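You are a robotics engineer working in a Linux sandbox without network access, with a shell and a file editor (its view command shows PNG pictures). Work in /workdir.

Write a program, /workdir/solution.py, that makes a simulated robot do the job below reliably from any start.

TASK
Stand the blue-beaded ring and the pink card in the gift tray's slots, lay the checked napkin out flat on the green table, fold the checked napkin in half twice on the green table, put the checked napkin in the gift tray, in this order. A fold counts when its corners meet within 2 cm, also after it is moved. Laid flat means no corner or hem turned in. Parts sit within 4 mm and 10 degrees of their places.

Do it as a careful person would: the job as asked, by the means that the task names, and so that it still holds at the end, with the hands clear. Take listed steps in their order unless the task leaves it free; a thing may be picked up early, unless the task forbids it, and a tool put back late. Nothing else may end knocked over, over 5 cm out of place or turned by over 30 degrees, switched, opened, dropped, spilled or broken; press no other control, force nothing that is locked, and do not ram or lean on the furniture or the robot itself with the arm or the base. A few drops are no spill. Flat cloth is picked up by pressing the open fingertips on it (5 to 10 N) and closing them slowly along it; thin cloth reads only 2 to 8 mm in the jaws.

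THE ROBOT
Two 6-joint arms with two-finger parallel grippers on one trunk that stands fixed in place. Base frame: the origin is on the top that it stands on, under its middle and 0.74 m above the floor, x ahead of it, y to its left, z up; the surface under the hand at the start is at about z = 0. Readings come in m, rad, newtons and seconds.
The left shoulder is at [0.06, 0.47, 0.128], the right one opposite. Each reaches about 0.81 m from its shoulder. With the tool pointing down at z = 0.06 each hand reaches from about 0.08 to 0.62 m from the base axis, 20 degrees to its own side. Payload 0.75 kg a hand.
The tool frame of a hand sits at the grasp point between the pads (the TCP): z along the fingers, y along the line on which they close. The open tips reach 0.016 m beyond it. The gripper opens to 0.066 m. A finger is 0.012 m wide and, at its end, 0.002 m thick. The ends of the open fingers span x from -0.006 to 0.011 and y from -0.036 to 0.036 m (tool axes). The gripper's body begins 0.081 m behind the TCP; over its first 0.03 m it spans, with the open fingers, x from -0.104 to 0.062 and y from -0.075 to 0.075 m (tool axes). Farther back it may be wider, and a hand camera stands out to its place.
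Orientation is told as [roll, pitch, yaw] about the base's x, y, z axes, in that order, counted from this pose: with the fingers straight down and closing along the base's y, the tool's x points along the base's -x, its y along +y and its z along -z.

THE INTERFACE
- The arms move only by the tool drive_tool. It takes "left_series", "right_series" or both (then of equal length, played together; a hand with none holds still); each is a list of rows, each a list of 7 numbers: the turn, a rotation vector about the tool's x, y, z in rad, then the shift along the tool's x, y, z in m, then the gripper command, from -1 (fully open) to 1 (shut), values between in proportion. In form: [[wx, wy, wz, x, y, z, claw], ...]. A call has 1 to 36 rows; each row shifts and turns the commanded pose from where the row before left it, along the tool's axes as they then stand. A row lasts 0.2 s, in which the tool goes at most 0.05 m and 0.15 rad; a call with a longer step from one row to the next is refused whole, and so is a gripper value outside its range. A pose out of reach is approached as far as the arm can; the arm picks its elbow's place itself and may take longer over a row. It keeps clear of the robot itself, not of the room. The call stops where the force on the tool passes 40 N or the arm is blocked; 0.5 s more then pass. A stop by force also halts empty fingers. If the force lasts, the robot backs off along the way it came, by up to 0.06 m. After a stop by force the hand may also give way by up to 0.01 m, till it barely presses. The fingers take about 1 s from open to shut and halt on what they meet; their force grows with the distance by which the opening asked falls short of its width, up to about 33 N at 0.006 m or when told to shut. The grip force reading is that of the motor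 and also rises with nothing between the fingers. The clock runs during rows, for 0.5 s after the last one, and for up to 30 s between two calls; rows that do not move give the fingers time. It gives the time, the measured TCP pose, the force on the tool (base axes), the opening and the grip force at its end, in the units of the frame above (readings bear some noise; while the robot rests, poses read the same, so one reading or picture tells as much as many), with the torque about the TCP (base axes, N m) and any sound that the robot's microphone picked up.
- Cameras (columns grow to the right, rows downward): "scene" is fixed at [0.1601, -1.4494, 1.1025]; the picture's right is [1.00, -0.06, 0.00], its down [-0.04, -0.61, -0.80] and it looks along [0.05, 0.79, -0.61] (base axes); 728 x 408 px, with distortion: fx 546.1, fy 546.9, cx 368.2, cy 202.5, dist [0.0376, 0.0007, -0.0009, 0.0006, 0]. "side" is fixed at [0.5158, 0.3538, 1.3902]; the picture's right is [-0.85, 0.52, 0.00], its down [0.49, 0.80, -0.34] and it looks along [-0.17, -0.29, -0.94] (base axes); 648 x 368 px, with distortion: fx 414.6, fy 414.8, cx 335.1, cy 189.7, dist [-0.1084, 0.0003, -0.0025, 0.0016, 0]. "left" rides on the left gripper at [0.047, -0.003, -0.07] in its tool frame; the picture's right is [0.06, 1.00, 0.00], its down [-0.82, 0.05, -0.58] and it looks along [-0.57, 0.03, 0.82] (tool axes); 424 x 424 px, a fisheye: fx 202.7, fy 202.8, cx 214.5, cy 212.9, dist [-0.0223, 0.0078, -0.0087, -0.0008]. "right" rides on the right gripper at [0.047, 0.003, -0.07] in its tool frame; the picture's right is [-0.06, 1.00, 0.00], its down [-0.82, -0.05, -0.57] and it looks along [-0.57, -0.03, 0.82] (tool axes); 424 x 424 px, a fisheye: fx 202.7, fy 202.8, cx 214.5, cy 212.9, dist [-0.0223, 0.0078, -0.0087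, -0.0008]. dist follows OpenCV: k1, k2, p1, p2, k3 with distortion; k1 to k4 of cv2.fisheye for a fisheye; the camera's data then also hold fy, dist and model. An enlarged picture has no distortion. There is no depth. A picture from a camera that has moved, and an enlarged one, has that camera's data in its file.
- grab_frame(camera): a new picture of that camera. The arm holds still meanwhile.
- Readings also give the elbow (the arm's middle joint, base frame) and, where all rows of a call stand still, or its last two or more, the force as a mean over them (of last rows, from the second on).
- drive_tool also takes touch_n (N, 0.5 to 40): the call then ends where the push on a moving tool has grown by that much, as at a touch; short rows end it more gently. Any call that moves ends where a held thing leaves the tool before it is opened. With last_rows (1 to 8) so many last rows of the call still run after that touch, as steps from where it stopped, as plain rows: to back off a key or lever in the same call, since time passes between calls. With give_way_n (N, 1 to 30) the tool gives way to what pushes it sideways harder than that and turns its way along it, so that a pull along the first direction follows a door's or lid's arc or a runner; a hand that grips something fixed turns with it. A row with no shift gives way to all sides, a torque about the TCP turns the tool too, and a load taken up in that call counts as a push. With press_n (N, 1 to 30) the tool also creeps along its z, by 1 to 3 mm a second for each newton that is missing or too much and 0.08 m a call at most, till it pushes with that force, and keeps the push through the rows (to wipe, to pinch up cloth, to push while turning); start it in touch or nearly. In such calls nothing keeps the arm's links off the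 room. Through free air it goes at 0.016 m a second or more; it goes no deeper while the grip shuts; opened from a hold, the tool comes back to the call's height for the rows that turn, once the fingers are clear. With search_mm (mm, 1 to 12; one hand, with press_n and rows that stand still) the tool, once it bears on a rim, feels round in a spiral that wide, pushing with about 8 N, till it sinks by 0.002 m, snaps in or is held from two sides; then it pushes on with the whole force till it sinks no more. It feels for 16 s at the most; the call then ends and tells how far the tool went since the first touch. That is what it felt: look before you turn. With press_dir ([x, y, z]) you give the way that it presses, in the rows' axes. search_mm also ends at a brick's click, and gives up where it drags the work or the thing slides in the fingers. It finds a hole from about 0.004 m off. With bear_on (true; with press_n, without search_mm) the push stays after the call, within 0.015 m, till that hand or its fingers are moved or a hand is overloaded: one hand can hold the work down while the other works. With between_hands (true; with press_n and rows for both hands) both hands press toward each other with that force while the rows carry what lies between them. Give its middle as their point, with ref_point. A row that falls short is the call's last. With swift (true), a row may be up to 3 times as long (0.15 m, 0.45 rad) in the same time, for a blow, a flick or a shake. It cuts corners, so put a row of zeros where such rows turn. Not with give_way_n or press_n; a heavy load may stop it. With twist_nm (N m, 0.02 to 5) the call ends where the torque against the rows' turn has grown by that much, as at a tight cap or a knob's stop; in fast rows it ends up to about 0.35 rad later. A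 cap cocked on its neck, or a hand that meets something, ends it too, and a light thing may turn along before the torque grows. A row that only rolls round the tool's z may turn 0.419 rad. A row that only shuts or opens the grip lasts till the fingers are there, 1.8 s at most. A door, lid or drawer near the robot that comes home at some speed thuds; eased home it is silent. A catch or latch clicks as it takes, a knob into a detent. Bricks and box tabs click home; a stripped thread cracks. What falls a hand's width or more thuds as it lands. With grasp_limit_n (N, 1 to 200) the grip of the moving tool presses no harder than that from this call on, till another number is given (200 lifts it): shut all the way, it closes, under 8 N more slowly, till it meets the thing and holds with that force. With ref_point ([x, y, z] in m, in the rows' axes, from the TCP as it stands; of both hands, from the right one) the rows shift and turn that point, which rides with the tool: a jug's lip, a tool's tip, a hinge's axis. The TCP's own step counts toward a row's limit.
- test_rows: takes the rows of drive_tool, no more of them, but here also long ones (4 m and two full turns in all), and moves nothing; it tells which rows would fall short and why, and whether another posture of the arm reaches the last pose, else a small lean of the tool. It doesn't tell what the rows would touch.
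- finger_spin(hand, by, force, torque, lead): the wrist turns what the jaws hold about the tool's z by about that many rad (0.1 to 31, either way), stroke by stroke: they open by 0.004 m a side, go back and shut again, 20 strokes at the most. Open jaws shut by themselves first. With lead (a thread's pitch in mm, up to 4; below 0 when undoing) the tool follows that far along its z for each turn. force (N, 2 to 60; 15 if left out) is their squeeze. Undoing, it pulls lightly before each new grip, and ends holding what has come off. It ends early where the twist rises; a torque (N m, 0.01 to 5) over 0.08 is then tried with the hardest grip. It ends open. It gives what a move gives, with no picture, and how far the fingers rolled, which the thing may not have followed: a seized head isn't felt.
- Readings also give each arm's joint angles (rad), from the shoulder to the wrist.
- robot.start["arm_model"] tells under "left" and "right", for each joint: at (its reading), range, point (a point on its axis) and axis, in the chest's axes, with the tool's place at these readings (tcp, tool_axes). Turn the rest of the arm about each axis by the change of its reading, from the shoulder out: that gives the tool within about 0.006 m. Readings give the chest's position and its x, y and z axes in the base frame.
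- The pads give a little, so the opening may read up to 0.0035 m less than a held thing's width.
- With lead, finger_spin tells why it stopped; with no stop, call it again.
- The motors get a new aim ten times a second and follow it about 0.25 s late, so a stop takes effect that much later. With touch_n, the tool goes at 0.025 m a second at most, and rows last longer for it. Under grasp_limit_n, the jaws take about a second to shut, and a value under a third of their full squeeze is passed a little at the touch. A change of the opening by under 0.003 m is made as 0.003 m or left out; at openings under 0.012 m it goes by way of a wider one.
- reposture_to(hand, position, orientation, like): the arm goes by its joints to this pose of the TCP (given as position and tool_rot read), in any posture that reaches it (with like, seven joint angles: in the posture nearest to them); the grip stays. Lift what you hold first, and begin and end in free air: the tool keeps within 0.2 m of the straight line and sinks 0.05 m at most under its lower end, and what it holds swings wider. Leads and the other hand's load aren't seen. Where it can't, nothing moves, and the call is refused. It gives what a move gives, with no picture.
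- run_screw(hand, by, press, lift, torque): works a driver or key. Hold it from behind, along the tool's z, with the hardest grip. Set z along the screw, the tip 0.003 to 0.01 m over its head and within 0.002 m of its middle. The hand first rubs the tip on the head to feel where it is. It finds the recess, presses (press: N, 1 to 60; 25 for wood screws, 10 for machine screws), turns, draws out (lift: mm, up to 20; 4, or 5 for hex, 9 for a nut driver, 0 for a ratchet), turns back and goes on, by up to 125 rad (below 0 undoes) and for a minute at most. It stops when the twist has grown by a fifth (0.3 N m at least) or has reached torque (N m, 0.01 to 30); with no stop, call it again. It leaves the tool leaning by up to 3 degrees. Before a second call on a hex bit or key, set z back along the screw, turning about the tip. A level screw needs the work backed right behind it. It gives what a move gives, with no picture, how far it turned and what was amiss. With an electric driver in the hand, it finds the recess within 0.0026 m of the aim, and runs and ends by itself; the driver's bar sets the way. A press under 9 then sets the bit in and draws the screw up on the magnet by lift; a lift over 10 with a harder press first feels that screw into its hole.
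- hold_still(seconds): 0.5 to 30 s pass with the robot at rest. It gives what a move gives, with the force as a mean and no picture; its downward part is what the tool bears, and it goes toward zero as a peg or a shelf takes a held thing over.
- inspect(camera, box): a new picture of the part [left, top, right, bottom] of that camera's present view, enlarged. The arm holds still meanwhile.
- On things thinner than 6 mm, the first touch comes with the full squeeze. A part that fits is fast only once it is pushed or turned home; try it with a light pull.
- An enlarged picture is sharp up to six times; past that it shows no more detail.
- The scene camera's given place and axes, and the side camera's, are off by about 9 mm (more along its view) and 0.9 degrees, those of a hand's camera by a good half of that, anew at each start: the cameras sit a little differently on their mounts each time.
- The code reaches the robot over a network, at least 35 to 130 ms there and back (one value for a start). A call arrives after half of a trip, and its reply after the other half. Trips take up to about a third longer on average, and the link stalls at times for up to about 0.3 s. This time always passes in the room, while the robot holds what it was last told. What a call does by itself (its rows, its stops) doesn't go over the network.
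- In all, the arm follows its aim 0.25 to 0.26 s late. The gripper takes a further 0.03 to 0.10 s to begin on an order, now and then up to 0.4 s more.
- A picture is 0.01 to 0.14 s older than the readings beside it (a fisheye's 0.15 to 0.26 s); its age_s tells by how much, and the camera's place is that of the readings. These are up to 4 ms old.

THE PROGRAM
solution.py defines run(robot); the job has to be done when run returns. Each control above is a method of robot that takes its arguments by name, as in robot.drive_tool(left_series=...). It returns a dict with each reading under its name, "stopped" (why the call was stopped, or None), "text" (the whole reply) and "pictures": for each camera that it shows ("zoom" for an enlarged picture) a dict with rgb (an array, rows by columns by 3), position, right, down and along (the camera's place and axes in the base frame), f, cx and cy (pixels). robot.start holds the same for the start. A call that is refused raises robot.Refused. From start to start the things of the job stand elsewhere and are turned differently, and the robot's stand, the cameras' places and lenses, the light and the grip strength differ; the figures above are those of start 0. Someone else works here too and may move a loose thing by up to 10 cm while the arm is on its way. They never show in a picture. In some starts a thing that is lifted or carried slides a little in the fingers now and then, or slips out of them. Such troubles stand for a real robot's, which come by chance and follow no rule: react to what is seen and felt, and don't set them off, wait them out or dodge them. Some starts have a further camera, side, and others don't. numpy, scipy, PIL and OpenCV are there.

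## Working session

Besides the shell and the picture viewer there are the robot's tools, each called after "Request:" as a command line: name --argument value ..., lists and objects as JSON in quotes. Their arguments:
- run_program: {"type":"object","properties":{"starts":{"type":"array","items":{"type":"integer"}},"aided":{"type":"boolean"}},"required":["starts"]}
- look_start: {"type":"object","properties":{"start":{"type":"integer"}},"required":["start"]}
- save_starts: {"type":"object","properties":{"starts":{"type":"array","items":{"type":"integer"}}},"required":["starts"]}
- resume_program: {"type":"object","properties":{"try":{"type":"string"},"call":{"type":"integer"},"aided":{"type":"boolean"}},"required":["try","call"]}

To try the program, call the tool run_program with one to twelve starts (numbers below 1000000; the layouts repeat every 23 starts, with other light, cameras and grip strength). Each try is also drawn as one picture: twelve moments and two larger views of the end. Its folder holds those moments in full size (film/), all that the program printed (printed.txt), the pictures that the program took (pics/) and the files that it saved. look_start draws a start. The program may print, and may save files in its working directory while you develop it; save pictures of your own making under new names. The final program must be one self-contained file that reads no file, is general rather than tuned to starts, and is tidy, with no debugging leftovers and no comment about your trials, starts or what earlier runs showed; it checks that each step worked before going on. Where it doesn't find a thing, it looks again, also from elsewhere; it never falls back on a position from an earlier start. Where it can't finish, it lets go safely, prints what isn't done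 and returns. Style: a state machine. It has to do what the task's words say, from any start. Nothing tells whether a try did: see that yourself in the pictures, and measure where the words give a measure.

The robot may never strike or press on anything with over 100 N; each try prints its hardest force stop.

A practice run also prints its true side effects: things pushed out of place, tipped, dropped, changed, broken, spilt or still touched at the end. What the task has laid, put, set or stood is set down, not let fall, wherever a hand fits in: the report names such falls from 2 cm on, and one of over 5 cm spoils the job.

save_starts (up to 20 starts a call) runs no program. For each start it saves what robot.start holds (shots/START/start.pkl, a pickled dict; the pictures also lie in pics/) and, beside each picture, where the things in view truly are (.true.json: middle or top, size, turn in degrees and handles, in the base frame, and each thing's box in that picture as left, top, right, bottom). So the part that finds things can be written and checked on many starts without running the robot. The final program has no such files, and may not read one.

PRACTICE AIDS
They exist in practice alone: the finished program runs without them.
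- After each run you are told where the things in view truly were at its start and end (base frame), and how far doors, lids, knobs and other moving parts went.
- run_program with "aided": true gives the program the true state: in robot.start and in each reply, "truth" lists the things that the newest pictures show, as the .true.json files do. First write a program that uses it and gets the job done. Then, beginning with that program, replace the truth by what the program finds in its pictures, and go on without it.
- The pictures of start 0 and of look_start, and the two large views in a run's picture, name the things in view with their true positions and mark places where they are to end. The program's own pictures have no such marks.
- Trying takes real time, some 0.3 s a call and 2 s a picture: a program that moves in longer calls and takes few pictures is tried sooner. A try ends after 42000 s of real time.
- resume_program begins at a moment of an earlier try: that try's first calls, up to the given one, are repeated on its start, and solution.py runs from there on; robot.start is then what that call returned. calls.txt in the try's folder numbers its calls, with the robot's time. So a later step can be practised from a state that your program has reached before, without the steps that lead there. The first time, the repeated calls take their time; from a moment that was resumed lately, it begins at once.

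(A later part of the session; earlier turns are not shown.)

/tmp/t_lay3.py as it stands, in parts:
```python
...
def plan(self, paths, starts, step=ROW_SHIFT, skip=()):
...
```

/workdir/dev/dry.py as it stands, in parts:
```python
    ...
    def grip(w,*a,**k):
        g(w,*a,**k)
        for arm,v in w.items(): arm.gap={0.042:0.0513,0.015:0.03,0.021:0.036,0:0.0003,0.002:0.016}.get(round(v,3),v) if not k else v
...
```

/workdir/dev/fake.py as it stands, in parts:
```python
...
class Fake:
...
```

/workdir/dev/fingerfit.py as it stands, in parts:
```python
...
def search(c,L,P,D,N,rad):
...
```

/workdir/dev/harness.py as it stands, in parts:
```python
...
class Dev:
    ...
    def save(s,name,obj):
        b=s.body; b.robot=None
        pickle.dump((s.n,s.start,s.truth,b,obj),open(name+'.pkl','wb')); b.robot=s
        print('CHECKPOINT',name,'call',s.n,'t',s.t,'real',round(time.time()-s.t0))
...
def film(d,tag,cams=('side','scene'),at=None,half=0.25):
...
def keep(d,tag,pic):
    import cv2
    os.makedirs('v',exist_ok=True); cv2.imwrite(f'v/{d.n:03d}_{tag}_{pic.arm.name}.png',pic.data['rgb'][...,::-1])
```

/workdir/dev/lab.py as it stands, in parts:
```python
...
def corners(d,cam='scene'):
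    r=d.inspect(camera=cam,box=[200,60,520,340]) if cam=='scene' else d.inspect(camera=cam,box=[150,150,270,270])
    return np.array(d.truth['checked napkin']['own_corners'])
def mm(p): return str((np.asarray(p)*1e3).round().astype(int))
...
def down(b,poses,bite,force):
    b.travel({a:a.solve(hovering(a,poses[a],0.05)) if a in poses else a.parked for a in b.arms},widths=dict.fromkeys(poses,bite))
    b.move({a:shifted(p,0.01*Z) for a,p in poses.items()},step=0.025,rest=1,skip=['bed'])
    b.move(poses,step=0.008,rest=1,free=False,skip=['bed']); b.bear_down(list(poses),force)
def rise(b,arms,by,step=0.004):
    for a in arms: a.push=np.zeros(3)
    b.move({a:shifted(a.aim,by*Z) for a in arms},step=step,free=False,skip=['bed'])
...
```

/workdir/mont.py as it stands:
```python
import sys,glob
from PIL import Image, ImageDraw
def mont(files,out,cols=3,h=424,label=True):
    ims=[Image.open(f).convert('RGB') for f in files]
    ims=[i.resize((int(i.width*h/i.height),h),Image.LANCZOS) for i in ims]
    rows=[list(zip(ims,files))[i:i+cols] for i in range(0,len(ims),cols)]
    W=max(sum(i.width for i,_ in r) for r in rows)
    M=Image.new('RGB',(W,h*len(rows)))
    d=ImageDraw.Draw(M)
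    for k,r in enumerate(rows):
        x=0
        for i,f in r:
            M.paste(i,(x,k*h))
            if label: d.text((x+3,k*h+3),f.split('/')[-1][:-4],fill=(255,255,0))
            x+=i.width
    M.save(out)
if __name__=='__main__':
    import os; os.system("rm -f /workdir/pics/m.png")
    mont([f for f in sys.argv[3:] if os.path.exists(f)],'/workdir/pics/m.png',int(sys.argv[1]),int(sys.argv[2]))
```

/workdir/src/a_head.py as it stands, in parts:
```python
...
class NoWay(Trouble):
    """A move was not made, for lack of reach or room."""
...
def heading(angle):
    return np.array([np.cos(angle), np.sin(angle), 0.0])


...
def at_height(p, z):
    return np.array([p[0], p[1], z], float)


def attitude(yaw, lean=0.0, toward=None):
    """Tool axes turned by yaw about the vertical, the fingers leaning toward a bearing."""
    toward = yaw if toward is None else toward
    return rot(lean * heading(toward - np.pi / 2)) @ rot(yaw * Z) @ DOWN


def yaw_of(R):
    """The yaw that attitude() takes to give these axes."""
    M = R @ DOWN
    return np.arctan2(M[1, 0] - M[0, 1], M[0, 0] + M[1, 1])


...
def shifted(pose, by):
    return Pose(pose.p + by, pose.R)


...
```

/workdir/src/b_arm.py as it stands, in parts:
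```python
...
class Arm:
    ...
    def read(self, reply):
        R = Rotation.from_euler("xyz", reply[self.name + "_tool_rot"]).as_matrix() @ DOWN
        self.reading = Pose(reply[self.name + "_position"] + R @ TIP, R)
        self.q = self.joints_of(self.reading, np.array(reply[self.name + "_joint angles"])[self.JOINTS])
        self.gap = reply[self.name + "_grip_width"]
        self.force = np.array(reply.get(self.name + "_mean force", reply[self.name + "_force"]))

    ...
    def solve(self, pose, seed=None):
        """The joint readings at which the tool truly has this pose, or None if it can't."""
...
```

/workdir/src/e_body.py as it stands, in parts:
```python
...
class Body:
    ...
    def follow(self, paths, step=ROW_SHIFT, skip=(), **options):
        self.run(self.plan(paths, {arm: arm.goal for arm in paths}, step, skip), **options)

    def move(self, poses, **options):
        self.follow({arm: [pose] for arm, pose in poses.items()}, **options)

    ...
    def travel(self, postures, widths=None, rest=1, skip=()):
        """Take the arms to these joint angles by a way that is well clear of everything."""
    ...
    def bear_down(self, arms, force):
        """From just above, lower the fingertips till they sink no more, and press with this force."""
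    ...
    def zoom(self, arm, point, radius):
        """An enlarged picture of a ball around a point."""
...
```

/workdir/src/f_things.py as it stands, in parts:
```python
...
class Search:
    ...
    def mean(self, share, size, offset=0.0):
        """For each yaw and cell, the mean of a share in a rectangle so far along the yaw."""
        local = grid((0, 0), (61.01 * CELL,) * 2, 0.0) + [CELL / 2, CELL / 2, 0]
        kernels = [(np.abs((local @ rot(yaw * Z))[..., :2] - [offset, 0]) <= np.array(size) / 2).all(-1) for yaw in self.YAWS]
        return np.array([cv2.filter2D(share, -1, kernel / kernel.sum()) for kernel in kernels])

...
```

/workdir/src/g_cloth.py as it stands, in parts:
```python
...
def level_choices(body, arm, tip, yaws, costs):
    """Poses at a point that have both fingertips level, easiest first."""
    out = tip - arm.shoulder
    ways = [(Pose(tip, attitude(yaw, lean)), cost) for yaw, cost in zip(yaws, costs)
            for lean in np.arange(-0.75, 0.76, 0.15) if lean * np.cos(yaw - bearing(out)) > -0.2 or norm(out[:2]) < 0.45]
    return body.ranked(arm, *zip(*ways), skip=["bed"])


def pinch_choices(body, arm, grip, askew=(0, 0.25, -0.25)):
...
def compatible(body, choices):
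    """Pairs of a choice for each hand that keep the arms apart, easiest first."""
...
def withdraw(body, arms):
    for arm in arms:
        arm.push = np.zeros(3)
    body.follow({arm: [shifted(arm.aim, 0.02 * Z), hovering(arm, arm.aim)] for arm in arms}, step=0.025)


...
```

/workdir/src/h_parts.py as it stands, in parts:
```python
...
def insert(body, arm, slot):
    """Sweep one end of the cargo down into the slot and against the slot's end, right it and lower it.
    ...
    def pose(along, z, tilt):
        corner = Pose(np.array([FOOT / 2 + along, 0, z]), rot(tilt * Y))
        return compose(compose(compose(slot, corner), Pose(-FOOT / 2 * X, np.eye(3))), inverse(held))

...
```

View /workdir/pics/m.png

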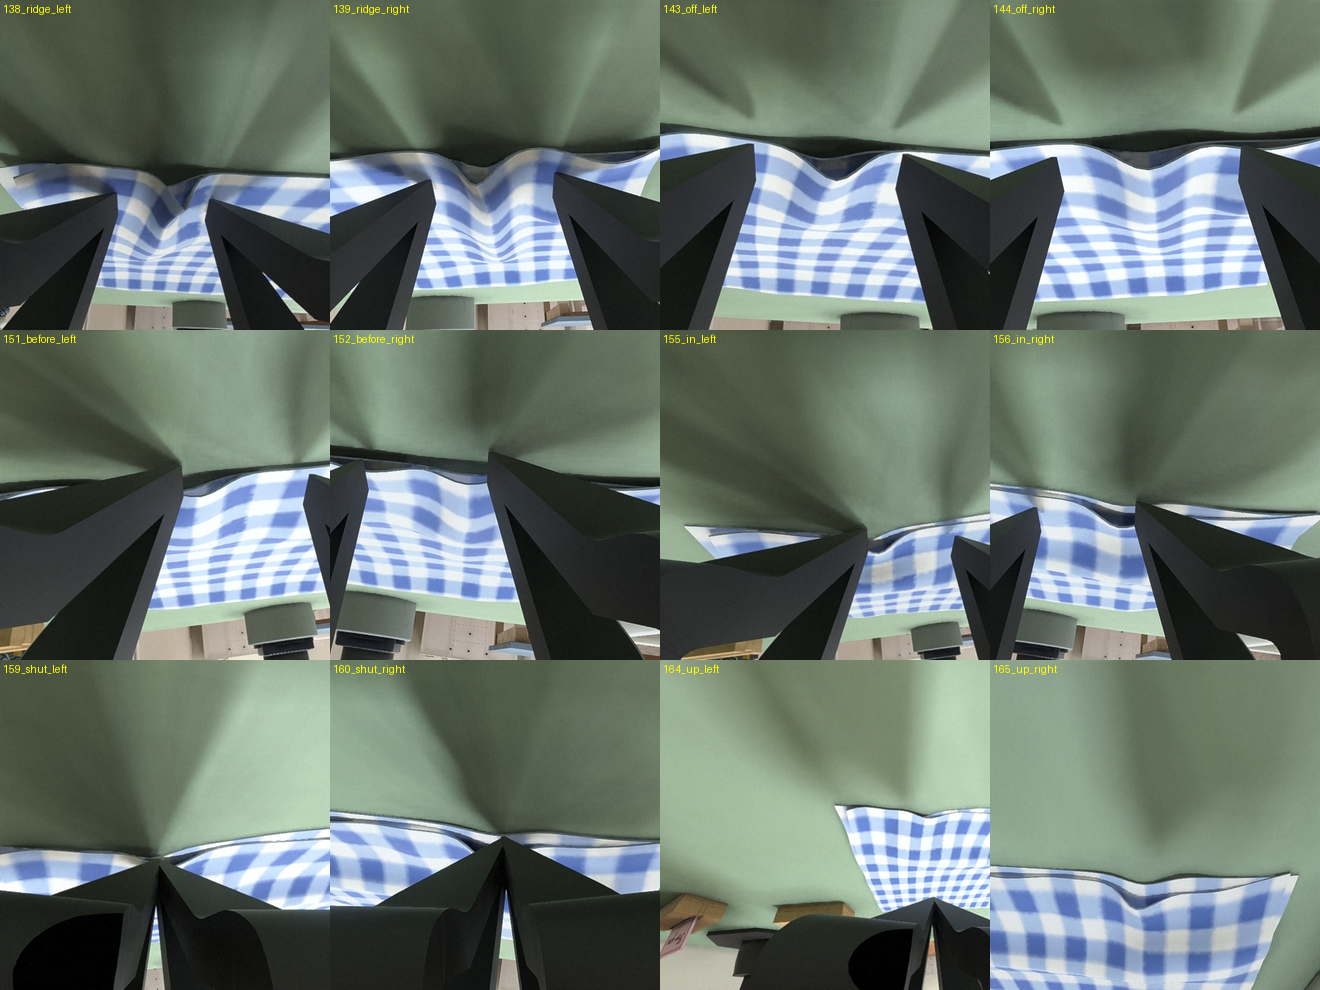

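```bash
cd /workdir && ls runs/047_start6; for r in 033 034 035 036 037 038 043 044 045 046 047 048 049 050 051 052 053 054 055; do for f in runs/${r}_start6/out.txt; do [ -f $f ] && { echo "## $f"; cut -c1-260 $f | head -24; }; done; done | head -230
```

```text
calls.txt
film
film.png
out.txt
pics
printed.txt
solution.py
v
## runs/033_start6/out.txt
x0.376 y0.004 bite 0.048 F 4 shut 0.0000: 334(z4) 342(z1) at [376   3   4] f5 | shut 0.0031 272(z4) 300(z1) | 0.0031 up 0.0031 227(z4) 258(z2)
x0.376 y0.004 bite 0.048 F 14 shut 0.0000: 242(z2) 268(z1) at [377   2   4] f19 | shut 0.0032 240(z2) 261(z1) | 0.0024 up 0.0024 222(z2) 269(z2)
x0.370 y-0.004 bite 0.042 F 8 shut 0.0000: 225(z6) 269(z2) at [370  -5   4] f17 | shut 0.0053 217(z2) 263(z2) | 0.0020 up 0.0020 197(z2) 264(z2)
## runs/043_start6/out.txt
[[ 390  161    4]
 [ 390  168    1]
 [ 386 -174    1]
 [ 393 -173    3]]
down l [371 101   3] gap 0.0479 top [390 162   5] low [390 169   1] | r [ 367 -114    3] gap 0.0476 top [ 393 -174    5] low [ 386 -174    1] |
[array([ 3., -6., 15.]), array([ 2.,  2., 16.])]
shut l [370  99   3] gap 0.0027 top [389 136  19] low [392 150   6] | r [ 367 -114    3] gap 0.0037 top [ 394 -151    1] low [ 390 -155    1] |
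up l [370 100  89] gap 0.0024 top [392  90  41] low [395 161   5] | r [ 365 -112   88] gap 0.0014 top [ 386 -146   69] low [ 392 -160    1] |
## runs/044_start6/out.txt
[[ 390  161    4]
 [ 390  168    1]
 [ 386 -174    1]
 [ 393 -173    3]]
FAIL NoWay('no way through [[0.38, 0.1, 0.04], [0.38, -0.12, 0.03]]') plan:125<follow:133<move:136<down:17<run:16
## runs/045_start6/out.txt
down l [372 100   3] gap 0.0478 top [390 162   5] low [390 168   1] |
shut l [373 102   3] gap 0.0043 top [394 143  14] low [392 165   6] |
18 l [373 102  18] gap 0.0046 top [397 143   2] low [392 168   2] |
up l [373 101  88] gap 0.0046 top [409 112   2] low [391 170   5] |
down r [ 367 -113    3] gap 0.0474 top [ 423 -139    8] low [ 391 -168    1] |
shut r [ 369 -115    3] gap 0.0041 top [ 400 -150   10] low [ 388 -165    2] |
   !! 152 ['stopped in row 3 (right hand): the held thing left the tool; the commanded pose is now the measured one']
FAIL Lost('stopped in row 3 (right hand): the held thing left the tool; the commanded pose is now the measured one') play:110<run:129<follow:133<move:136<rise:21<run:17
## runs/046_start6/out.txt
down l [374 101   3] gap 0.0449 top [390 162   4] low [390 168   1] |
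shut l [372  99   3] gap 0.0077 top [396 144  29] low [403 166   8] |
18 l [374 102  18] gap 0.0019 top [403 152  18] low [404 167   7] |
up l [375 102  87] gap 0.0019 top [403 151  95] low [404 167   7] |
down r [ 377 -113    3] gap 0.0444 top [ 424 -147    3] low [ 388 -172    1] |
shut r [ 376 -113    3] gap 0.0066 top [ 412 -141    5] low [ 406 -161    1] |
   !! 152 ['stopped in row 1 (right hand): the held thing left the tool; the commanded pose is now the measured one']
FAIL Lost('stopped in row 1 (right hand): the held thing left the tool; the commanded pose is now the measured one') play:110<run:129<follow:133<move:136<rise:21<run:17
## runs/047_start6/out.txt
down l [373 100   5] gap 0.0621 top [390 160   3] low [391 167   1] | r [ 367 -101    4] gap 0.0627 top [ 391 -172    8] low [ 386 -172    1] |
shut l [369  93   5] gap 0.0071 top [386 110  18] low [388 136  10] | r [361 -97   5] gap 0.0044 top [ 363 -146   23] low [ 381 -148    1] |
up l [366  93  91] gap 0.0027 top [399 105  89] low [401 107  42] | r [361 -92  91] gap 0.0032 top [ 373 -139   72] low [ 440 -129    1] |
## runs/048_start6/out.txt
down l [377 100   5] gap 0.0598 top [390 161   5] low [390 168   1] | r [ 372 -100    5] gap 0.0595 top [ 392 -173    9] low [ 386 -174    1] |
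slid l [355  99   5] gap 0.0598 top [368 162   5] low [369 168   1] | r [ 351 -101    5] gap 0.0595 top [ 373 -173    8] low [ 368 -173    1] |
down l [384  99   3] gap 0.0461 top [369 161   4] low [370 168   1] | r [ 380 -101    4] gap 0.0457 top [ 373 -174    1] low [ 369 -174    1] |
shut l [384 100   3] gap 0.0000 top [384 145   4] low [380 157   1] | r [ 380 -100    4] gap 0.0000 top [ 365 -191    4] low [ 364 -185    1] |
   !! 143 ['stopped in row 4 (left hand): the held thing left the tool; the commanded pose is now the measured one']
FAIL Lost('stopped in row 4 (left hand): the held thing left the tool; the commanded pose is now the measured one') play:110<run:129<follow:133<move:136<rise:21<run:24
## runs/049_start6/out.txt
FAIL ValueError('setting an array element with a sequence. The requested array has an inhomogeneous shape after 1 dimensions. The detected shape was (2,) + inhomogeneous part.') mm:12<run:14
## runs/050_start6/out.txt
FAIL ValueError('setting an array element with a sequence. The requested array has an inhomogeneous shape after 1 dimensions. The detected shape was (2,) + inhomogeneous part.') mm:12<run:14
## runs/051_start6/out.txt
press [242  -1   5] 0.0636 [374  -3   3] 0.0629 top [390 160   4] [ 391 -173    9] low [391 168   1] [ 386 -174    1]
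shut [242   2   5] 0.0043 [371  -3   3] 0.0037 top [390 128   4] [ 385 -139    3] low [388 143   1] [ 380 -150    1]
lifted [243  -1  21] 0.0024 [371  -2  17] 0.0024 top [398 122   4] [ 387 -134    1] low [390 145   3] [ 380 -149    1]
taut [240  90 209] 0.0024 [371  90 204] 0.0024 top [400  89  75] [366  68  60] low [305 105   1] [249  54   3]
laid [239 -20   8] 0.0026 [373 -18   5] 0.0024 top [401 108   1] [374 113   1] low [291 116   1] [241 130   1]
open [236 -34   6] 0.0299 [373 -35   5] 0.0299 top [396 109   1] [375 109   1] low [291 116   1] [242 132   1]
end [236 -46  82] 0.0298 [374 -49  85] 0.0299 top [391 105   1] [369 105   1] low [285 106   1] [234 123   1]
## runs/052_start6/out.txt
press [379   4   3] 0.0622 [237   2   6] 0.0627 top [390 160   4] [ 395 -171    5] low [391 168   1] [ 388 -172    1]
shut [377   3   3] 0.0094 [236   1   6] 0.0049 top [382 133   5] [ 393 -149   11] low [383 147   3] [ 389 -151    1]
lifted [377   1  23] 0.0092 [236   1  20] 0.0020 top [380 133   5] [ 393 -151    7] low [381 148   3] [ 389 -152    1]
taut [378  90 215] 0.0092 [234  87 207] 0.0020 top [390 107  85] [395  64  63] low [237 121   1] [298  47   1]
laid [377 -23  17] 0.0092 [233 -15  12] 0.0020 top [381 103   3] [388 107   1] low [224 168   3] [290  77   1]
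open [375 -35  10] 0.0303 [231 -33   8] 0.0299 top [380 100   3] [387 105   1] low [223 168   5] [290  76   1]
FAIL NoWay('no way through [[0.38, -0.05, 0.03], [0.23, -0.04, 0.03]]') plan:125<follow:133<withdraw:114<run:22
## runs/053_start6/out.txt
FAIL TypeError("unsupported operand type(s) for +: 'NoneType' and 'float'") pose_at:85<camera_at:94<run:11
## runs/054_start6/out.txt
[ 0.9648  0.9195  0.7917  0.0645  1.4481 -2.1743] [0.4156 0.0019 0.084 ]
down [375  -2   3] 0.0624 top [390 161   4] [ 394 -171    4] low [391 168   1] [ 388 -172    1]
w50 [375  -2   3] 0.0503 top [397 152   4] [ 400 -163    5] low [398 159   1] [ 393 -164    1]
w38 [375  -1   3] 0.0371 top [403 146   4] [ 405 -157    6] low [404 153   1] [ 398 -158    1]
w26 [375  -1   3] 0.0248 top [407 141   4] [ 411 -148    6] low [409 148   1] [ 404 -150    1]
   !! 141 ['stopped in row 1 (left hand): the held thing left the tool; the commanded pose is now the measured one']
FAIL Lost('stopped in row 1 (left hand): the held thing left the tool; the commanded pose is now the measured one') play:110<grip:213<run:14
## runs/055_start6/out.txt
w30 [375   1   5] 0.0298 top [406 139   4] [ 409 -146    4] low [405 149   1] [ 403 -147    1]
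w18 [375   0   5] 0.0177 top [416 131   2] [ 412 -138    5] low [406 149   1] [ 406 -140    1]
   !! 137 ['stopped in row 1 (left hand): the held thing left the tool; the commanded pose is now the measured one']
lost
w10 [374   1   5] 0.0122 top [417 130   2] [ 415 -132    5] low [406 151   1] [ 409 -133    1]
w5 [373   1   5] 0.0060 top [418 128   2] [ 415 -130    7] low [405 151   1] [ 410 -132    1]
r8 [376  -4  16] 0.0060 top [423 122   2] [ 416 -133    4] low [406 153   2] [ 410 -134    1]
r20 [376  -2  22] 0.0060 top [424 121   2] [ 417 -132    5] low [406 153   2] [ 410 -134    1]
r45 [376  -1  48] 0.0060 top [430 112   2] [ 423 -119    6] low [411 149   2] [ 418 -122    1]
```

```bash
cd /workdir && cat runs/048_start6/solution.py; cat runs/055_start6/solution.py; ls runs/048_start6/v runs/054_start6/v runs/055_start6/v; python mont.py 4 330 runs/054_start6/v/*.png runs/055_start6/v/*.png
```

```text
import sys; sys.path.insert(0,'/workdir/dev')
from lab import *
@guarded
def run(robot):
    k=runno()-47
    d,b,q=old(robot,'/workdir/runs/012_start6/fold0.pkl'); L,R=b.arms; HOOK[0]=lambda *a:None
    C=corners(d)
    ends={L:(0,1),R:(3,2)}
    def st(tag):
        C=corners(d); print(tag,*['%s %s gap %.4f top %s low %s |'%(a.name[0],mm(a.pose.p),a.gap,mm(C[i]),mm(C[j])) for a,(i,j) in ends.items()])
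    def at(inset):
        ch={a:[c for c in pinch_choices(b,a,Grip(np.array([C[j,0]-inset,a.side*0.1,0]),np.pi/2),[0]) if np.cos(yaw_of(c.pose.R))>0] for a,(i,j) in ends.items()}
        return {a:c.pose for a,c in compatible(b,ch)[0][1].items()}
    def pics(tag):
        for a in b.arms: keep(d,tag,b.zoom(a,at_height(a.pose.p,0),0.06))
    if k==0:
        P=at(0.018); down(b,P,0.064,20); st('down')
    else:
        P=at(0.014); down(b,P,0.06,2); st('down')
        b.move({a:shifted(a.aim,-0.022*X) for a in P},step=0.006,free=False); st('slid'); rise(b,list(P),0.02,0.01); pics('slid')
        P=at(0.006); b.move({a:shifted(p,0.012*Z) for a,p in P.items()},widths=dict.fromkeys(P,0.046),rest=2)
        b.move(P,step=0.008,rest=1,free=False); b.bear_down(list(P),4); st('down')
    b.grip(dict.fromkeys(P,0.0),pace=0.006); st('shut')
    rise(b,list(P),0.018); rise(b,list(P),0.07,0.02); st('up'); pics('up')
import sys; sys.path.insert(0,'/workdir/dev')
from lab import *
def eye(b,a,q,at,out):
    o=b.other(a); best=None
    for dx,dy,yaw,lean,z in itertools.product((0.06,0.09,0.12,0.15),(0,-0.04,-0.08,-0.12),np.arange(-3,3.2,0.4),(0,0.3,0.6),(0.03,)):
        p=Pose(at_height(at+dx*out+dy*Y,z),attitude(yaw,lean,bearing(at-o.shoulder))); s=o.solve(p)
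        if s is None: continue
        cam=o.camera_at(s); v=unit(at-cam.p); score=-(v@out)
        if v@cam.R[:,2]>0.5 and (best is None or score>best[0]) and b.clearance({a:q,o:s})>0.005: best=(score,s,cam.p)
    print(best); return best[1]
@guarded
def run(robot):
    k=runno()-55
    d,b,q=old(robot,'/workdir/runs/012_start6/fold0.pkl'); L,R=b.arms; HOOK[0]=lambda *a:None
    def st(tag):
        C=corners(d); print(tag,'%s %.4f'%(mm(a.pose.p),a.gap),'top',mm(C[0]),mm(C[3]),'low',mm(C[1]),mm(C[2]))
        keep(d,tag,b.zoom(R,np.array([0.39,-0.002,0.015]),0.04))
    def ok(f,*a,**k):
        try: f(*a,**k)
        except Lost: print('lost'); L.push=-14*Z*(f==b.grip); f(*a,**k)
    a=L; a.width=0.064
    pose=Pose(np.array([0.376,-0.002,TOUCH]),attitude(np.pi,-0.3))
    import pickle
    s=pickle.load(open('/workdir/dev/eye.pkl','rb'))
    down(b,{a:pose},0.064,14); b.travel({R:s},widths={R:OPEN})
    for w in (0.03,0.018,0.01,0.005):
        ok(b.grip,{a:w},pace=0.006); st('w%d'%(w*1e3))
    ok(rise,b,[a],0.008); st('r8'); ok(rise,b,[a],0.012); st('r20'); ok(rise,b,[a],0.025,0.01); st('r45')
runs/048_start6/v:
134_slid_left.png
135_slid_right.png

runs/054_start6/v:
131_down_left.png
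134_w50_left.png
137_w38_left.png
140_w26_left.png

runs/055_start6/v:
133_w30_right.png
136_w18_right.png
141_w10_right.png
144_w5_right.png
147_r8_right.png
150_r20_right.png
153_r45_right.png
```

View /workdir/pics/m.png

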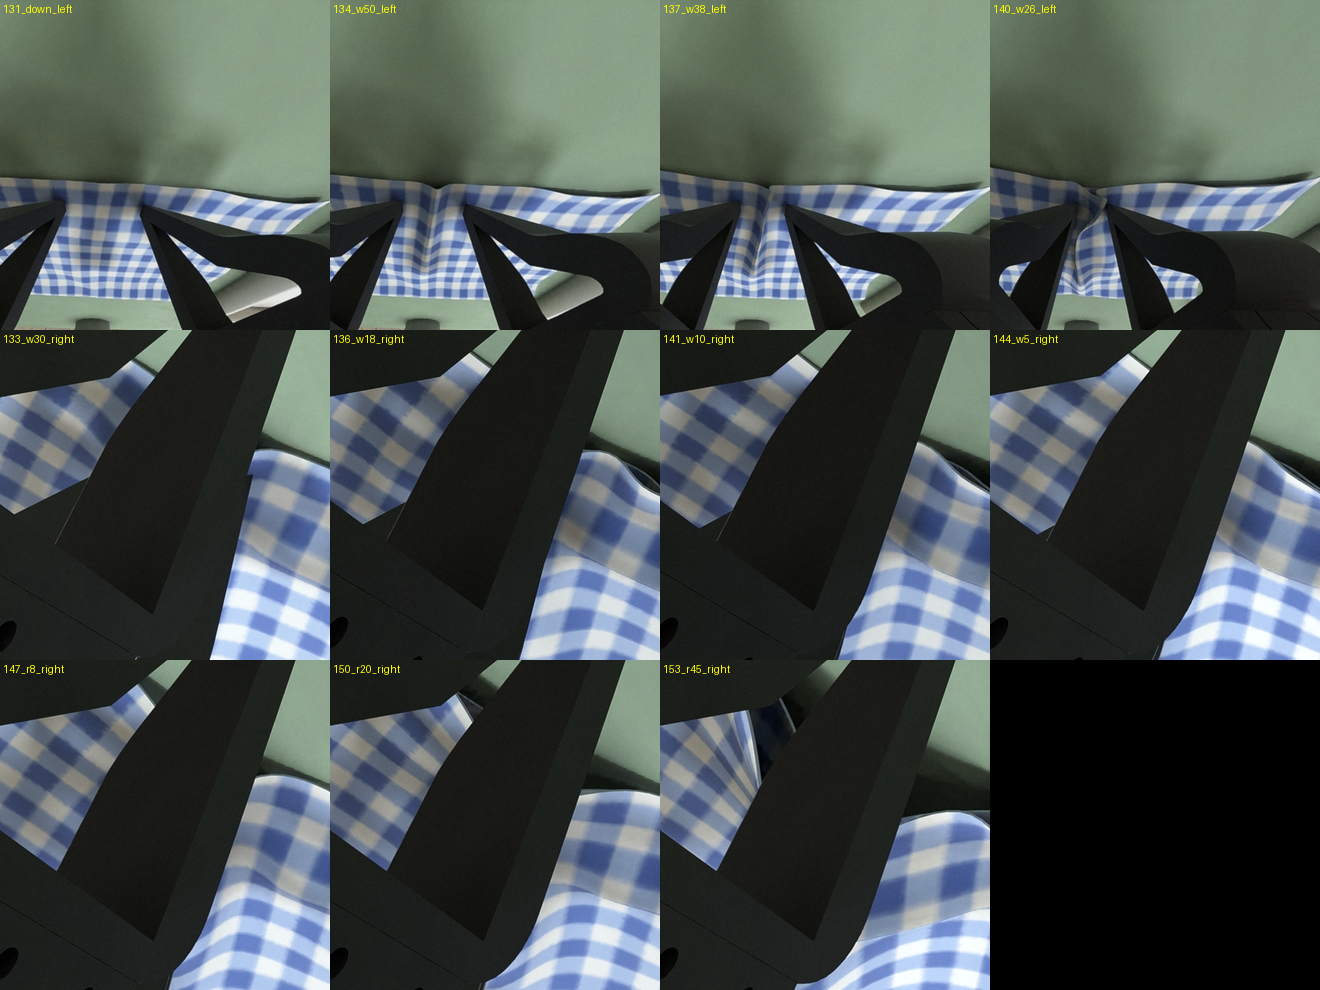

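```bash
cd /workdir && cat dev/fake.py dev/dry.py dev/dry.sh /tmp/t1.py; cat src/c_picture.py | head -80
```

```text
"""a kinematic stand-in for the robot: checks that plans run"""
import sys,pickle,json,glob
sys.path[:0]=['/workdir/src','/workdir/dev']
from e_body import *
class Fake:
    class Refused(Exception): pass
    def __init__(s,k):
        s.start=pickle.load(open(f'/workdir/shots/{k}/start.pkl','rb')); s.t=0
        T={}
        for f in glob.glob(f'/workdir/shots/{k}/**/*.true.json',recursive=True):
            j=json.load(open(f)); j=j if isinstance(j,list) else j.get('things',j)
            for t in j: T[t['name']+('_top' if 'top' in t else '')]=t
        s.start['truth']=list(T.values())
        s.arms={n:Arm(s.start,n) for n in('left','right')}; s.q={n:a.q for n,a in s.arms.items()}; s.cmd={n:a.reading for n,a in s.arms.items()}; s.w={n:OPEN for n in s.arms}
        s.body=None
    def reply(s,**k):
        r=dict(stopped=None,text='',t=s.t,pictures={},**k)
        for n,a in s.arms.items():
            q=s.q[n]
            if s.body: q=getattr(s.body,n).goal
            p,R=a.chain(q)[0]
            r[n+'_position']=list(p-R@TIP); r[n+'_tool_rot']=list(Rotation.from_matrix(R@DOWN).as_euler('xyz')); r[n+'_joint angles']=list(np.insert(q,2,0)); r[n+'_grip_width']=max(s.w[n],0.003); r[n+'_force']=[0,0,0]
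        return r
    def drive_tool(s,**k):
        for n,a in s.arms.items():
            for r in k.get(n+'_series',[]):
                r=np.array(r); assert norm(r[:3])<=0.15 and norm(r[3:6])<=0.05 and abs(r[6])<=1,r
                s.w[n]=(1-r[6])/2*OPEN
        s.t+=0.6+0.2*max(len(v) for n,v in k.items() if n.endswith('series'))
        return s.reply()
    def reposture_to(s,**k): return s.reply()
    def hold_still(s,seconds): s.t+=seconds; return s.reply()
    def grab_frame(s,camera):
        r=s.reply(); r['pictures'][camera]=s.start['pictures'][camera]; return r
    def inspect(s,camera,box):
        r=s.reply(); r['pictures']['zoom']=s.start['pictures'][camera]; return r
"""kinematic dry run of the rigid part of the job"""
import sys,os; sys.path[:0]=['/workdir','/workdir/dev','/workdir/src']
from fake import *
from job import *
import h_parts,f_things
def dry(k):
    robot=Fake(k); d=Dev(robot); job=Job(d); b=robot.body=job.body; room=b.room
    for a in b.arms: b.synchronise(a)
    survey(b,0)
    T=d.truth; t=T['green table_top']['top']; room.table=np.array([0,0.745,t[1]+0.62,0.08,0.62-t[1]]); job.note_tray(np.r_[T['gift tray']['centre'][:2],0])
    for n in('ring','full stand','block'):
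        t=T[NAMES[n]]; note_place(room,n,Pose(at_height(t['centre'],0),rot(np.radians(t['yaw'])*Z)))
    c=np.array(T['checked napkin']['corners']); (x,y),size,ang=cv2.minAreaRect(c[:,:2].astype(np.float32)); room.boxes['napkin']=Box(np.array([x,y,0]),np.radians(ang),size,0.08)
    def veer(b,n,p):
        R=room.frames['stand'].R; sh=p-room.homes['stand'].p; note_place(room,n,Pose(p,rot(0.15*np.sign(np.cross(sh,p-b.left.shoulder)[2])*Z)@R))
    h_parts.refine=lambda p,f,*a,**k:(f,1.0); i_job.find=lambda *a:None; h_parts.find=veer; i_job.find_tray=lambda b,t:t
    g=b.grip
    def grip(w,*a,**k):
        g(w,*a,**k)
        for arm,v in w.items(): arm.gap={0.042:0.0513,0.015:0.03,0.021:0.036,0:0.0003,0.002:0.016}.get(round(v,3),v) if not k else v
    b.grip=grip; b.bear_down=lambda *a:None
    def log(tag,*a):
        if tag=='state': print(a[0][:2],end=' ')
        if tag=='gripped': print('%s%.0f'%(a[0].name[0],np.degrees(np.arccos(min(1,-a[0].pose.R[2,2])))),end=' ')
        if tag=='trouble':
            import traceback; print('   at','<'.join(f'{f.name}:{f.lineno}' for f in traceback.extract_tb(a[0].__traceback__)[:0:-1]))
    HOOK[0]=log
    def skip(): job.done=5; return 'block_back'
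    job.inspect_napkin=skip
    for s in STATES: STATES[s]=STATES[s]._replace(visits=3)
    t0=time.time(); job.run('ring')
    print({n:int(1e3*norm(room.frames[n].p-h.p)) for n,h in room.homes.items() if n!='ring'},'t',int(robot.t),'cpu',int(time.time()-t0))
for k in map(int,sys.argv[1:]):
    print('=== start',k); dry(k)
#!/bin/bash
cd /workdir/dev; export OMP_NUM_THREADS=1 OPENBLAS_NUM_THREADS=1
echo "$@" | tr ' ' '\n' | xargs -P2 -I{} sh -c 'python dry.py {} 2>&1 | grep -v "CHECK\|^\[" | cut -c1-330 | tr "\n" " " | sed "s/\(end [0-9]*\).*/\1/; s/=== start//"; echo' | grep . | sort -n
import sys; sys.path.insert(0,'/workdir')
from solution import *
n,start,T,b,q=pickle.load(open('/workdir/runs/012_start6/fold0.pkl','rb'))
for a in b.arms: a.cargo=None; a.berth=0.008; a.width=0.064
b.room.shoulders=[a.shoulder for a in b.arms]
for dx,dz in ((0,0),(-0.1,0),(-0.1,0.05),(-0.04,0),(-0.012,0.01),(-0.04,0.09)):
    s={a:a.solve(shifted(p,dx*X+dz*Z)) for a,p in poses(b).items()}
    print(dx,dz,[v is not None for v in s.values()],all(v is not None for v in s.values()) and b.clearance(s))
from b_arm import *

# ---------------------------------------------------------------------------- pictures


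class View:
    """A hand camera's lens at a pose: maps between points and pixels."""

    def __init__(self, data, pose):
        self.p, self.R = pose
        self.focal = np.array([data["f"], data.get("fy", data["f"])])
        self.centre = np.array([data["cx"], data["cy"]])
        self.fisheye = data["dist"] if data.get("model") == "fisheye" else None

    def stretch(self, angle):
        k, a = self.fisheye, np.minimum(angle * angle, 1.7)
        return 1 + a * (k[0] + a * (k[1] + a * (k[2] + a * k[3])))

    def project(self, points):
        c = (np.asarray(points, float) - self.p) @ self.R
        if self.fisheye is None:
            return c[..., :2] / np.maximum(c[..., 2:], 1e-6) * self.focal + self.centre
        angle = np.arctan2(norm(c[..., :2]), c[..., 2])
        return unit(c[..., :2]) * (angle * self.stretch(angle))[..., None] * self.focal + self.centre

    def rays(self, pixels):
        xy = (np.asarray(pixels, float) - self.centre) / self.focal
        if self.fisheye is None:
            return unit(np.concatenate([xy, np.ones_like(xy[..., :1])], -1)) @ self.R.T
        angle = radius = norm(xy)
        for _ in range(8):
            angle = radius / self.stretch(angle)
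        return np.concatenate([unit(xy) * np.sin(angle)[..., None], np.cos(angle)[..., None]], -1) @ self.R.T

    def on_level(self, pixels, z):
        """Where the pixels' rays meet the level z; far away for rays that miss it."""
        rays = self.rays(pixels)
        return self.p + rays * ((z - self.p[2]) / np.minimum(rays[..., 2], -1e-3))[..., None]


class Picture:
    """A hand camera's picture, its colours told relative to the green of the table."""

    def __init__(self, arm, data, green=None):
        self.arm, self.data, self.width = arm, data, arm.gap
        self.q = arm.joints_of(compose(camera_pose(data), inverse(arm.mount)), arm.q)
        rgb = ndimage.gaussian_filter(data["rgb"].astype(np.float32), (0.7, 0.7, 0)) + 2
        self.green = table_green(rgb) if green is None else green
        self.rgb = rgb / self.green.astype(np.float32)
        self.light = self.rgb[..., 1]
        self.red = np.log(self.rgb[..., 0] / self.light)
        self.blue = np.log(self.rgb[..., 2] / self.light)

    def view(self, errors=None):
        return View(self.data, self.arm.camera_at(self.q, errors))

    def view_from_tool(self, errors=None):
        return View(self.data, self.arm.mount_with(self.arm.errors if errors is None else errors))

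    def shows(self, pixels):
        height, width = self.light.shape
        inside = (pixels > 3).all(-1) & (pixels < [width - 4, height - 4]).all(-1)
        if self.data.get("model") == "fisheye":
            inside &= norm(pixels - [self.data["cx"], self.data["cy"]]) < 0.485 * width
        return inside


def table_green(rgb):
    rgb = rgb[::3, ::3].reshape(-1, 3)
    red, blue = np.log(rgb[:, 0] / rgb[:, 1]), np.log(rgb[:, 2] / rgb[:, 1])
    green = (rgb[:, 1] > 70) & (blue < -0.1) & (blue > -0.48) & (red > -0.25) & (red < -0.45 * blue - 0.1)
    return np.median(rgb[green if green.any() else slice(None)], axis=0)


def sample(image, pixels):
    return ndimage.map_coordinates(image, [pixels[..., 1], pixels[..., 0]], order=1, mode="nearest")


def pixels_of(mask):
    return np.argwhere(mask)[:, ::-1].astype(float)
```

```bash
cd /workdir && cat >> dev/lab.py <<'E'
_old=old
def old(robot,path):
    d,b,q=_old(robot,path)
    if type(robot).__name__=='Fake': robot.body=b; sys.stdout=sys.__stdout__
    return d,b,q
def runno():
    import re; return int(os.environ.get('RUN') or re.search(r'runs/(\d+)_',os.getcwd()).group(1))
def lean_of(pose): return np.arctan2(pose.R[:,2]@heading(yaw_of(pose.R)),-pose.R[2,2])
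def shove(b,grips,goal,turn,force=4):
    mid=np.mean([g.p for g in grips.values()],0); best=[]
    for _,ch in compatible(b,{a:pinch_choices(b,a,g,[0])[:10] for a,g in grips.items()})[:12]:
        ends={a:level_choices(b,a,at_height(goal+rot(turn*Z)@(grips[a].p-mid),TOUCH),[yaw_of(c.pose.R)+turn],[0.0]) for a,c in ch.items()}
        for _,e in compatible(b,ends)[:2]:
            paths={a:[Pose(at_height(mid+t*(goal-mid)+rot(t*turn*Z)@(grips[a].p-mid),TOUCH),attitude(yaw_of(c.pose.R)+t*turn,lean_of(c.pose)*(1-t)+t*lean_of(e[a].pose))) for t in np.linspace(0,1,7)[1:]] for a,c in ch.items()}
            try: b.plan(paths,{a:c.q for a,c in ch.items()})
            except NoWay: continue
            down(b,{a:c.pose for a,c in ch.items()},0.048,force)
            dz={a:a.aim.p[2]-TOUCH for a in ch}
            b.follow({a:[shifted(p,dz[a]*Z) for p in P] for a,P in paths.items()},step=0.012,free=False); return
    raise NoWay('shove')
E
cat > dev/drylab.py <<'E'
import sys,os; sys.path[:0]=['/workdir','/workdir/dev','/workdir/src']
os.environ['RUN']=sys.argv[1]; os.makedirs('/tmp/dry',exist_ok=True); os.chdir('/tmp/dry')
from fake import *
import solution
r=Fake(int(sys.argv[2]) if sys.argv[2:] else 6); r.start['truth']=[]; solution.run(r); print('robot time',r.t)
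E
cat > solution.py <<'E'
import sys; sys.path.insert(0,'/workdir/dev')
from lab import *
@guarded
def run(robot):
    k=runno()-57
    d,b,q=old(robot,'/workdir/runs/012_start6/fold0.pkl'); L,R=b.arms; HOOK[0]=lambda *a:None
    def st(tag,pic=False):
        C=corners(d); print(d.n,tag,*['%s %s %.4f'%(a.name[0],mm(a.pose.p),a.gap) for a in b.arms],'top',mm(C[0]),mm(C[3]),'low',mm(C[1]),mm(C[2]))
        if pic: keep(d,tag,b.zoom(L,at_height(M-0.01*Y,0.01),0.045))
        return C
    c=np.array([0.307,-0.003,0]); g=np.array([0.33,0,0])
    shove(b,{a:Grip(c+a.side*0.11*Y,0.0) for a in b.arms},g,np.pi/2); C=st('turned'); withdraw(b,b.arms)
    if type(robot).__name__=='Fake': M=g+0.085*Y
    else: M=at_height(C.mean(0),0)
    d.save('turned',M)
    A=Pose(at_height(M-0.06*Y,TOUCH+0.002),attitude(-np.pi/2,-0.55))
    B=Pose(at_height(M-0.014*Y,0.008),attitude(-np.pi/2,0.72))
    b.travel({R:R.solve(shifted(A,0.05*Z)),L:L.solve(shifted(B,0.04*Z+0.06*Y))},widths={R:0.064,L:0.06})
    b.move({R:shifted(A,0.01*Z),L:shifted(B,0.003*Z+0.04*Y)},step=0.025,rest=1); b.move({R:A},step=0.008,rest=1,free=False); b.bear_down([R],12)
    b.grip({R:0.034},pace=0.006); st('ridge',True)
    b.move({L:B},step=0.008,rest=1); st('in',True)
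    b.grip({L:0.0},pace=0.012); st('shut',True)
    rise(b,[R],0.02,0.01); rise(b,[L],0.01); st('off')
    O=Pose(at_height(M-0.155*Y,TOUCH+0.002),attitude(-np.pi/2,-0.3))
    b.move({R:shifted(O,0.015*Z)},step=0.025,widths={R:0.048},rest=1); b.move({R:O},step=0.008,rest=1,free=False); b.bear_down([R],4)
    b.grip({R:0.0},pace=0.006); rise(b,b.arms,0.018); st('both')
    film(d,'both',('scene',),[0.33,0,0.05],0.22)
    rise(b,b.arms,0.1,0.03); st('up'); film(d,'up',('scene',),[0.33,0,0.05],0.22)
E
python dev/drylab.py 57
```

```text
130 turned l [220   0   5] 0.0480 r [440   0   5] 0.0480 top [390 161   4] [ 393 -173    3] low [390 168   1] [ 386 -174    1]
CHECKPOINT turned call 131 t 11.6 real 0
138 ridge l [330 111  11] 0.0600 r [330  25   7] 0.0340 top [390 161   4] [ 393 -173    3] low [390 168   1] [ 386 -174    1]
141 in l [330  71   8] 0.0600 r [330  25   7] 0.0340 top [390 161   4] [ 393 -173    3] low [390 168   1] [ 386 -174    1]
144 shut l [330  71   8] 0.0030 r [330  25   7] 0.0340 top [390 161   4] [ 393 -173    3] low [390 168   1] [ 386 -174    1]
148 off l [330  71  18] 0.0030 r [330  25  27] 0.0340 top [390 161   4] [ 393 -173    3] low [390 168   1] [ 386 -174    1]
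154 both l [330  71  36] 0.0030 r [330 -70  25] 0.0030 top [390 161   4] [ 393 -173    3] low [390 168   1] [ 386 -174    1]
157 up l [330  71 136] 0.0030 r [330 -70 125] 0.0030 top [390 161   4] [ 393 -173    3] low [390 168   1] [ 386 -174    1]
robot time 42.40000000000001
```

```bash
cd /workdir && python - <<'E'
s=open('solution.py').read()
s=s.replace("    c=np.array([0.307","    def ok(f,*a,**k):\n        try: f(*a,**k)\n        except Lost: print('lost'); f(*a,**k)\n    c=np.array([0.307")
s=s.replace("rise(b,[R],0.02,0.01); rise(b,[L],0.01)","ok(rise,b,[R],0.02,0.01); ok(rise,b,[L],0.01)").replace("b.grip({R:0.034},pace=0.006)","ok(b.grip,{R:0.034},pace=0.006)").replace("b.grip({L:0.0},pace=0.012)","ok(b.grip,{L:0.0},pace=0.012)")
open('solution.py','w').write(s)
E
python dev/drylab.py 57 | tail -2
```

```text
157 up l [330  71 136] 0.0030 r [330 -70 125] 0.0030 top [390 161   4] [ 393 -173    3] low [390 168   1] [ 386 -174    1]
robot time 42.40000000000001
```

Request:
resume_program --try "012_start6" --call 124 --aided true

```text
start 6: the program ran to its end; ended at 243 s after 37 calls; force stops 0; side effects: gift napkin is still touched; picture: runs/057_start6/film.png
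truly, at the start (base frame, m): blue-beaded ring middle [0.127, 0.292, 0.038], turned 159.0 degrees; pink card middle [0.236, 0.428, 0.038], turned -68.0 degrees; checked napkin middle [0.408, 0.293, 0.024], its own corners [[0.302, 0.297, 0.009], [0.389, 0.221, 0.001], [0.391, 0.221, 0.019], [0.433, 0.418, 0.003]], 19% lying open; green table top [0.33, 0.005, 0.0], turned -90.0 degrees; gift tray top [0.305, -0.33, 0.005], turned -90.0 degrees; card stand middle [0.237, 0.429, 0.013], turned -68.0 degrees; ring block middle [0.21, 0.275, 0.015], turned -90.0 degrees; gift tray middle [0.33, -0.33, 0.016], turned -90.0 degrees
truly, at the end (base frame, m): blue-beaded ring middle [0.127, 0.292, 0.038], turned 159.0 degrees; pink card middle [0.236, 0.428, 0.038], turned -68.0 degrees; checked napkin middle [0.329, 0.008, 0.067], its own corners [[0.306, 0.103, 0.012], [0.308, 0.108, 0.008], [0.358, 0.091, 0.001], [0.36, 0.09, 0.01]], 17% lying open; green table top [0.33, 0.005, 0.0], turned -90.0 degrees; gift tray top [0.305, -0.33, 0.005], turned -90.0 degrees; ring block middle [0.21, 0.275, 0.015], turned -90.0 degrees; gift tray middle [0.33, -0.33, 0.016], turned -90.0 degrees; card stand middle [0.237, 0.429, 0.013], turned -68.0 degrees
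```

```bash
cd /workdir; cat runs/057_start6/out.txt; python mont.py 3 400 $(ls runs/057_start6/v/*.png)
```

```text
130 turned l [220   3   6] 0.0481 r [437  -2   5] 0.0474 top [169  89   4] [501  80   3] low [163  90   1] [501  73   1]
CHECKPOINT turned call 131 t 205.7 real 111
139 ridge l [334 107  11] 0.0598 r [331  21   6] 0.0333 top [182  90   4] [480  85   3] low [176  92   1] [480  79   1]
142 in l [333  69   7] 0.0598 r [331  21   6] 0.0335 top [184  91   4] [477  85   6] low [178  93   1] [480  79   1]
145 shut l [333  69   6] 0.0041 r [331  21   6] 0.0337 top [213 106   4] [469  92   6] low [207 109   1] [472  86   1]
149 off l [333  69  18] 0.0036 r [332  22  22] 0.0338 top [214 106   4] [465  92   6] low [209 109   1] [469  86   1]
157 both l [334  69  33] 0.0036 r [333 -74  16] 0.0083 top [212  93   4] [463  82   6] low [208  98   1] [467  82   1]
160 up l [332  69 135] 0.0036 r [332 -73 115] 0.0083 top [305 103  12] [363  90  11] low [307 108   9] [358  91   1]
```

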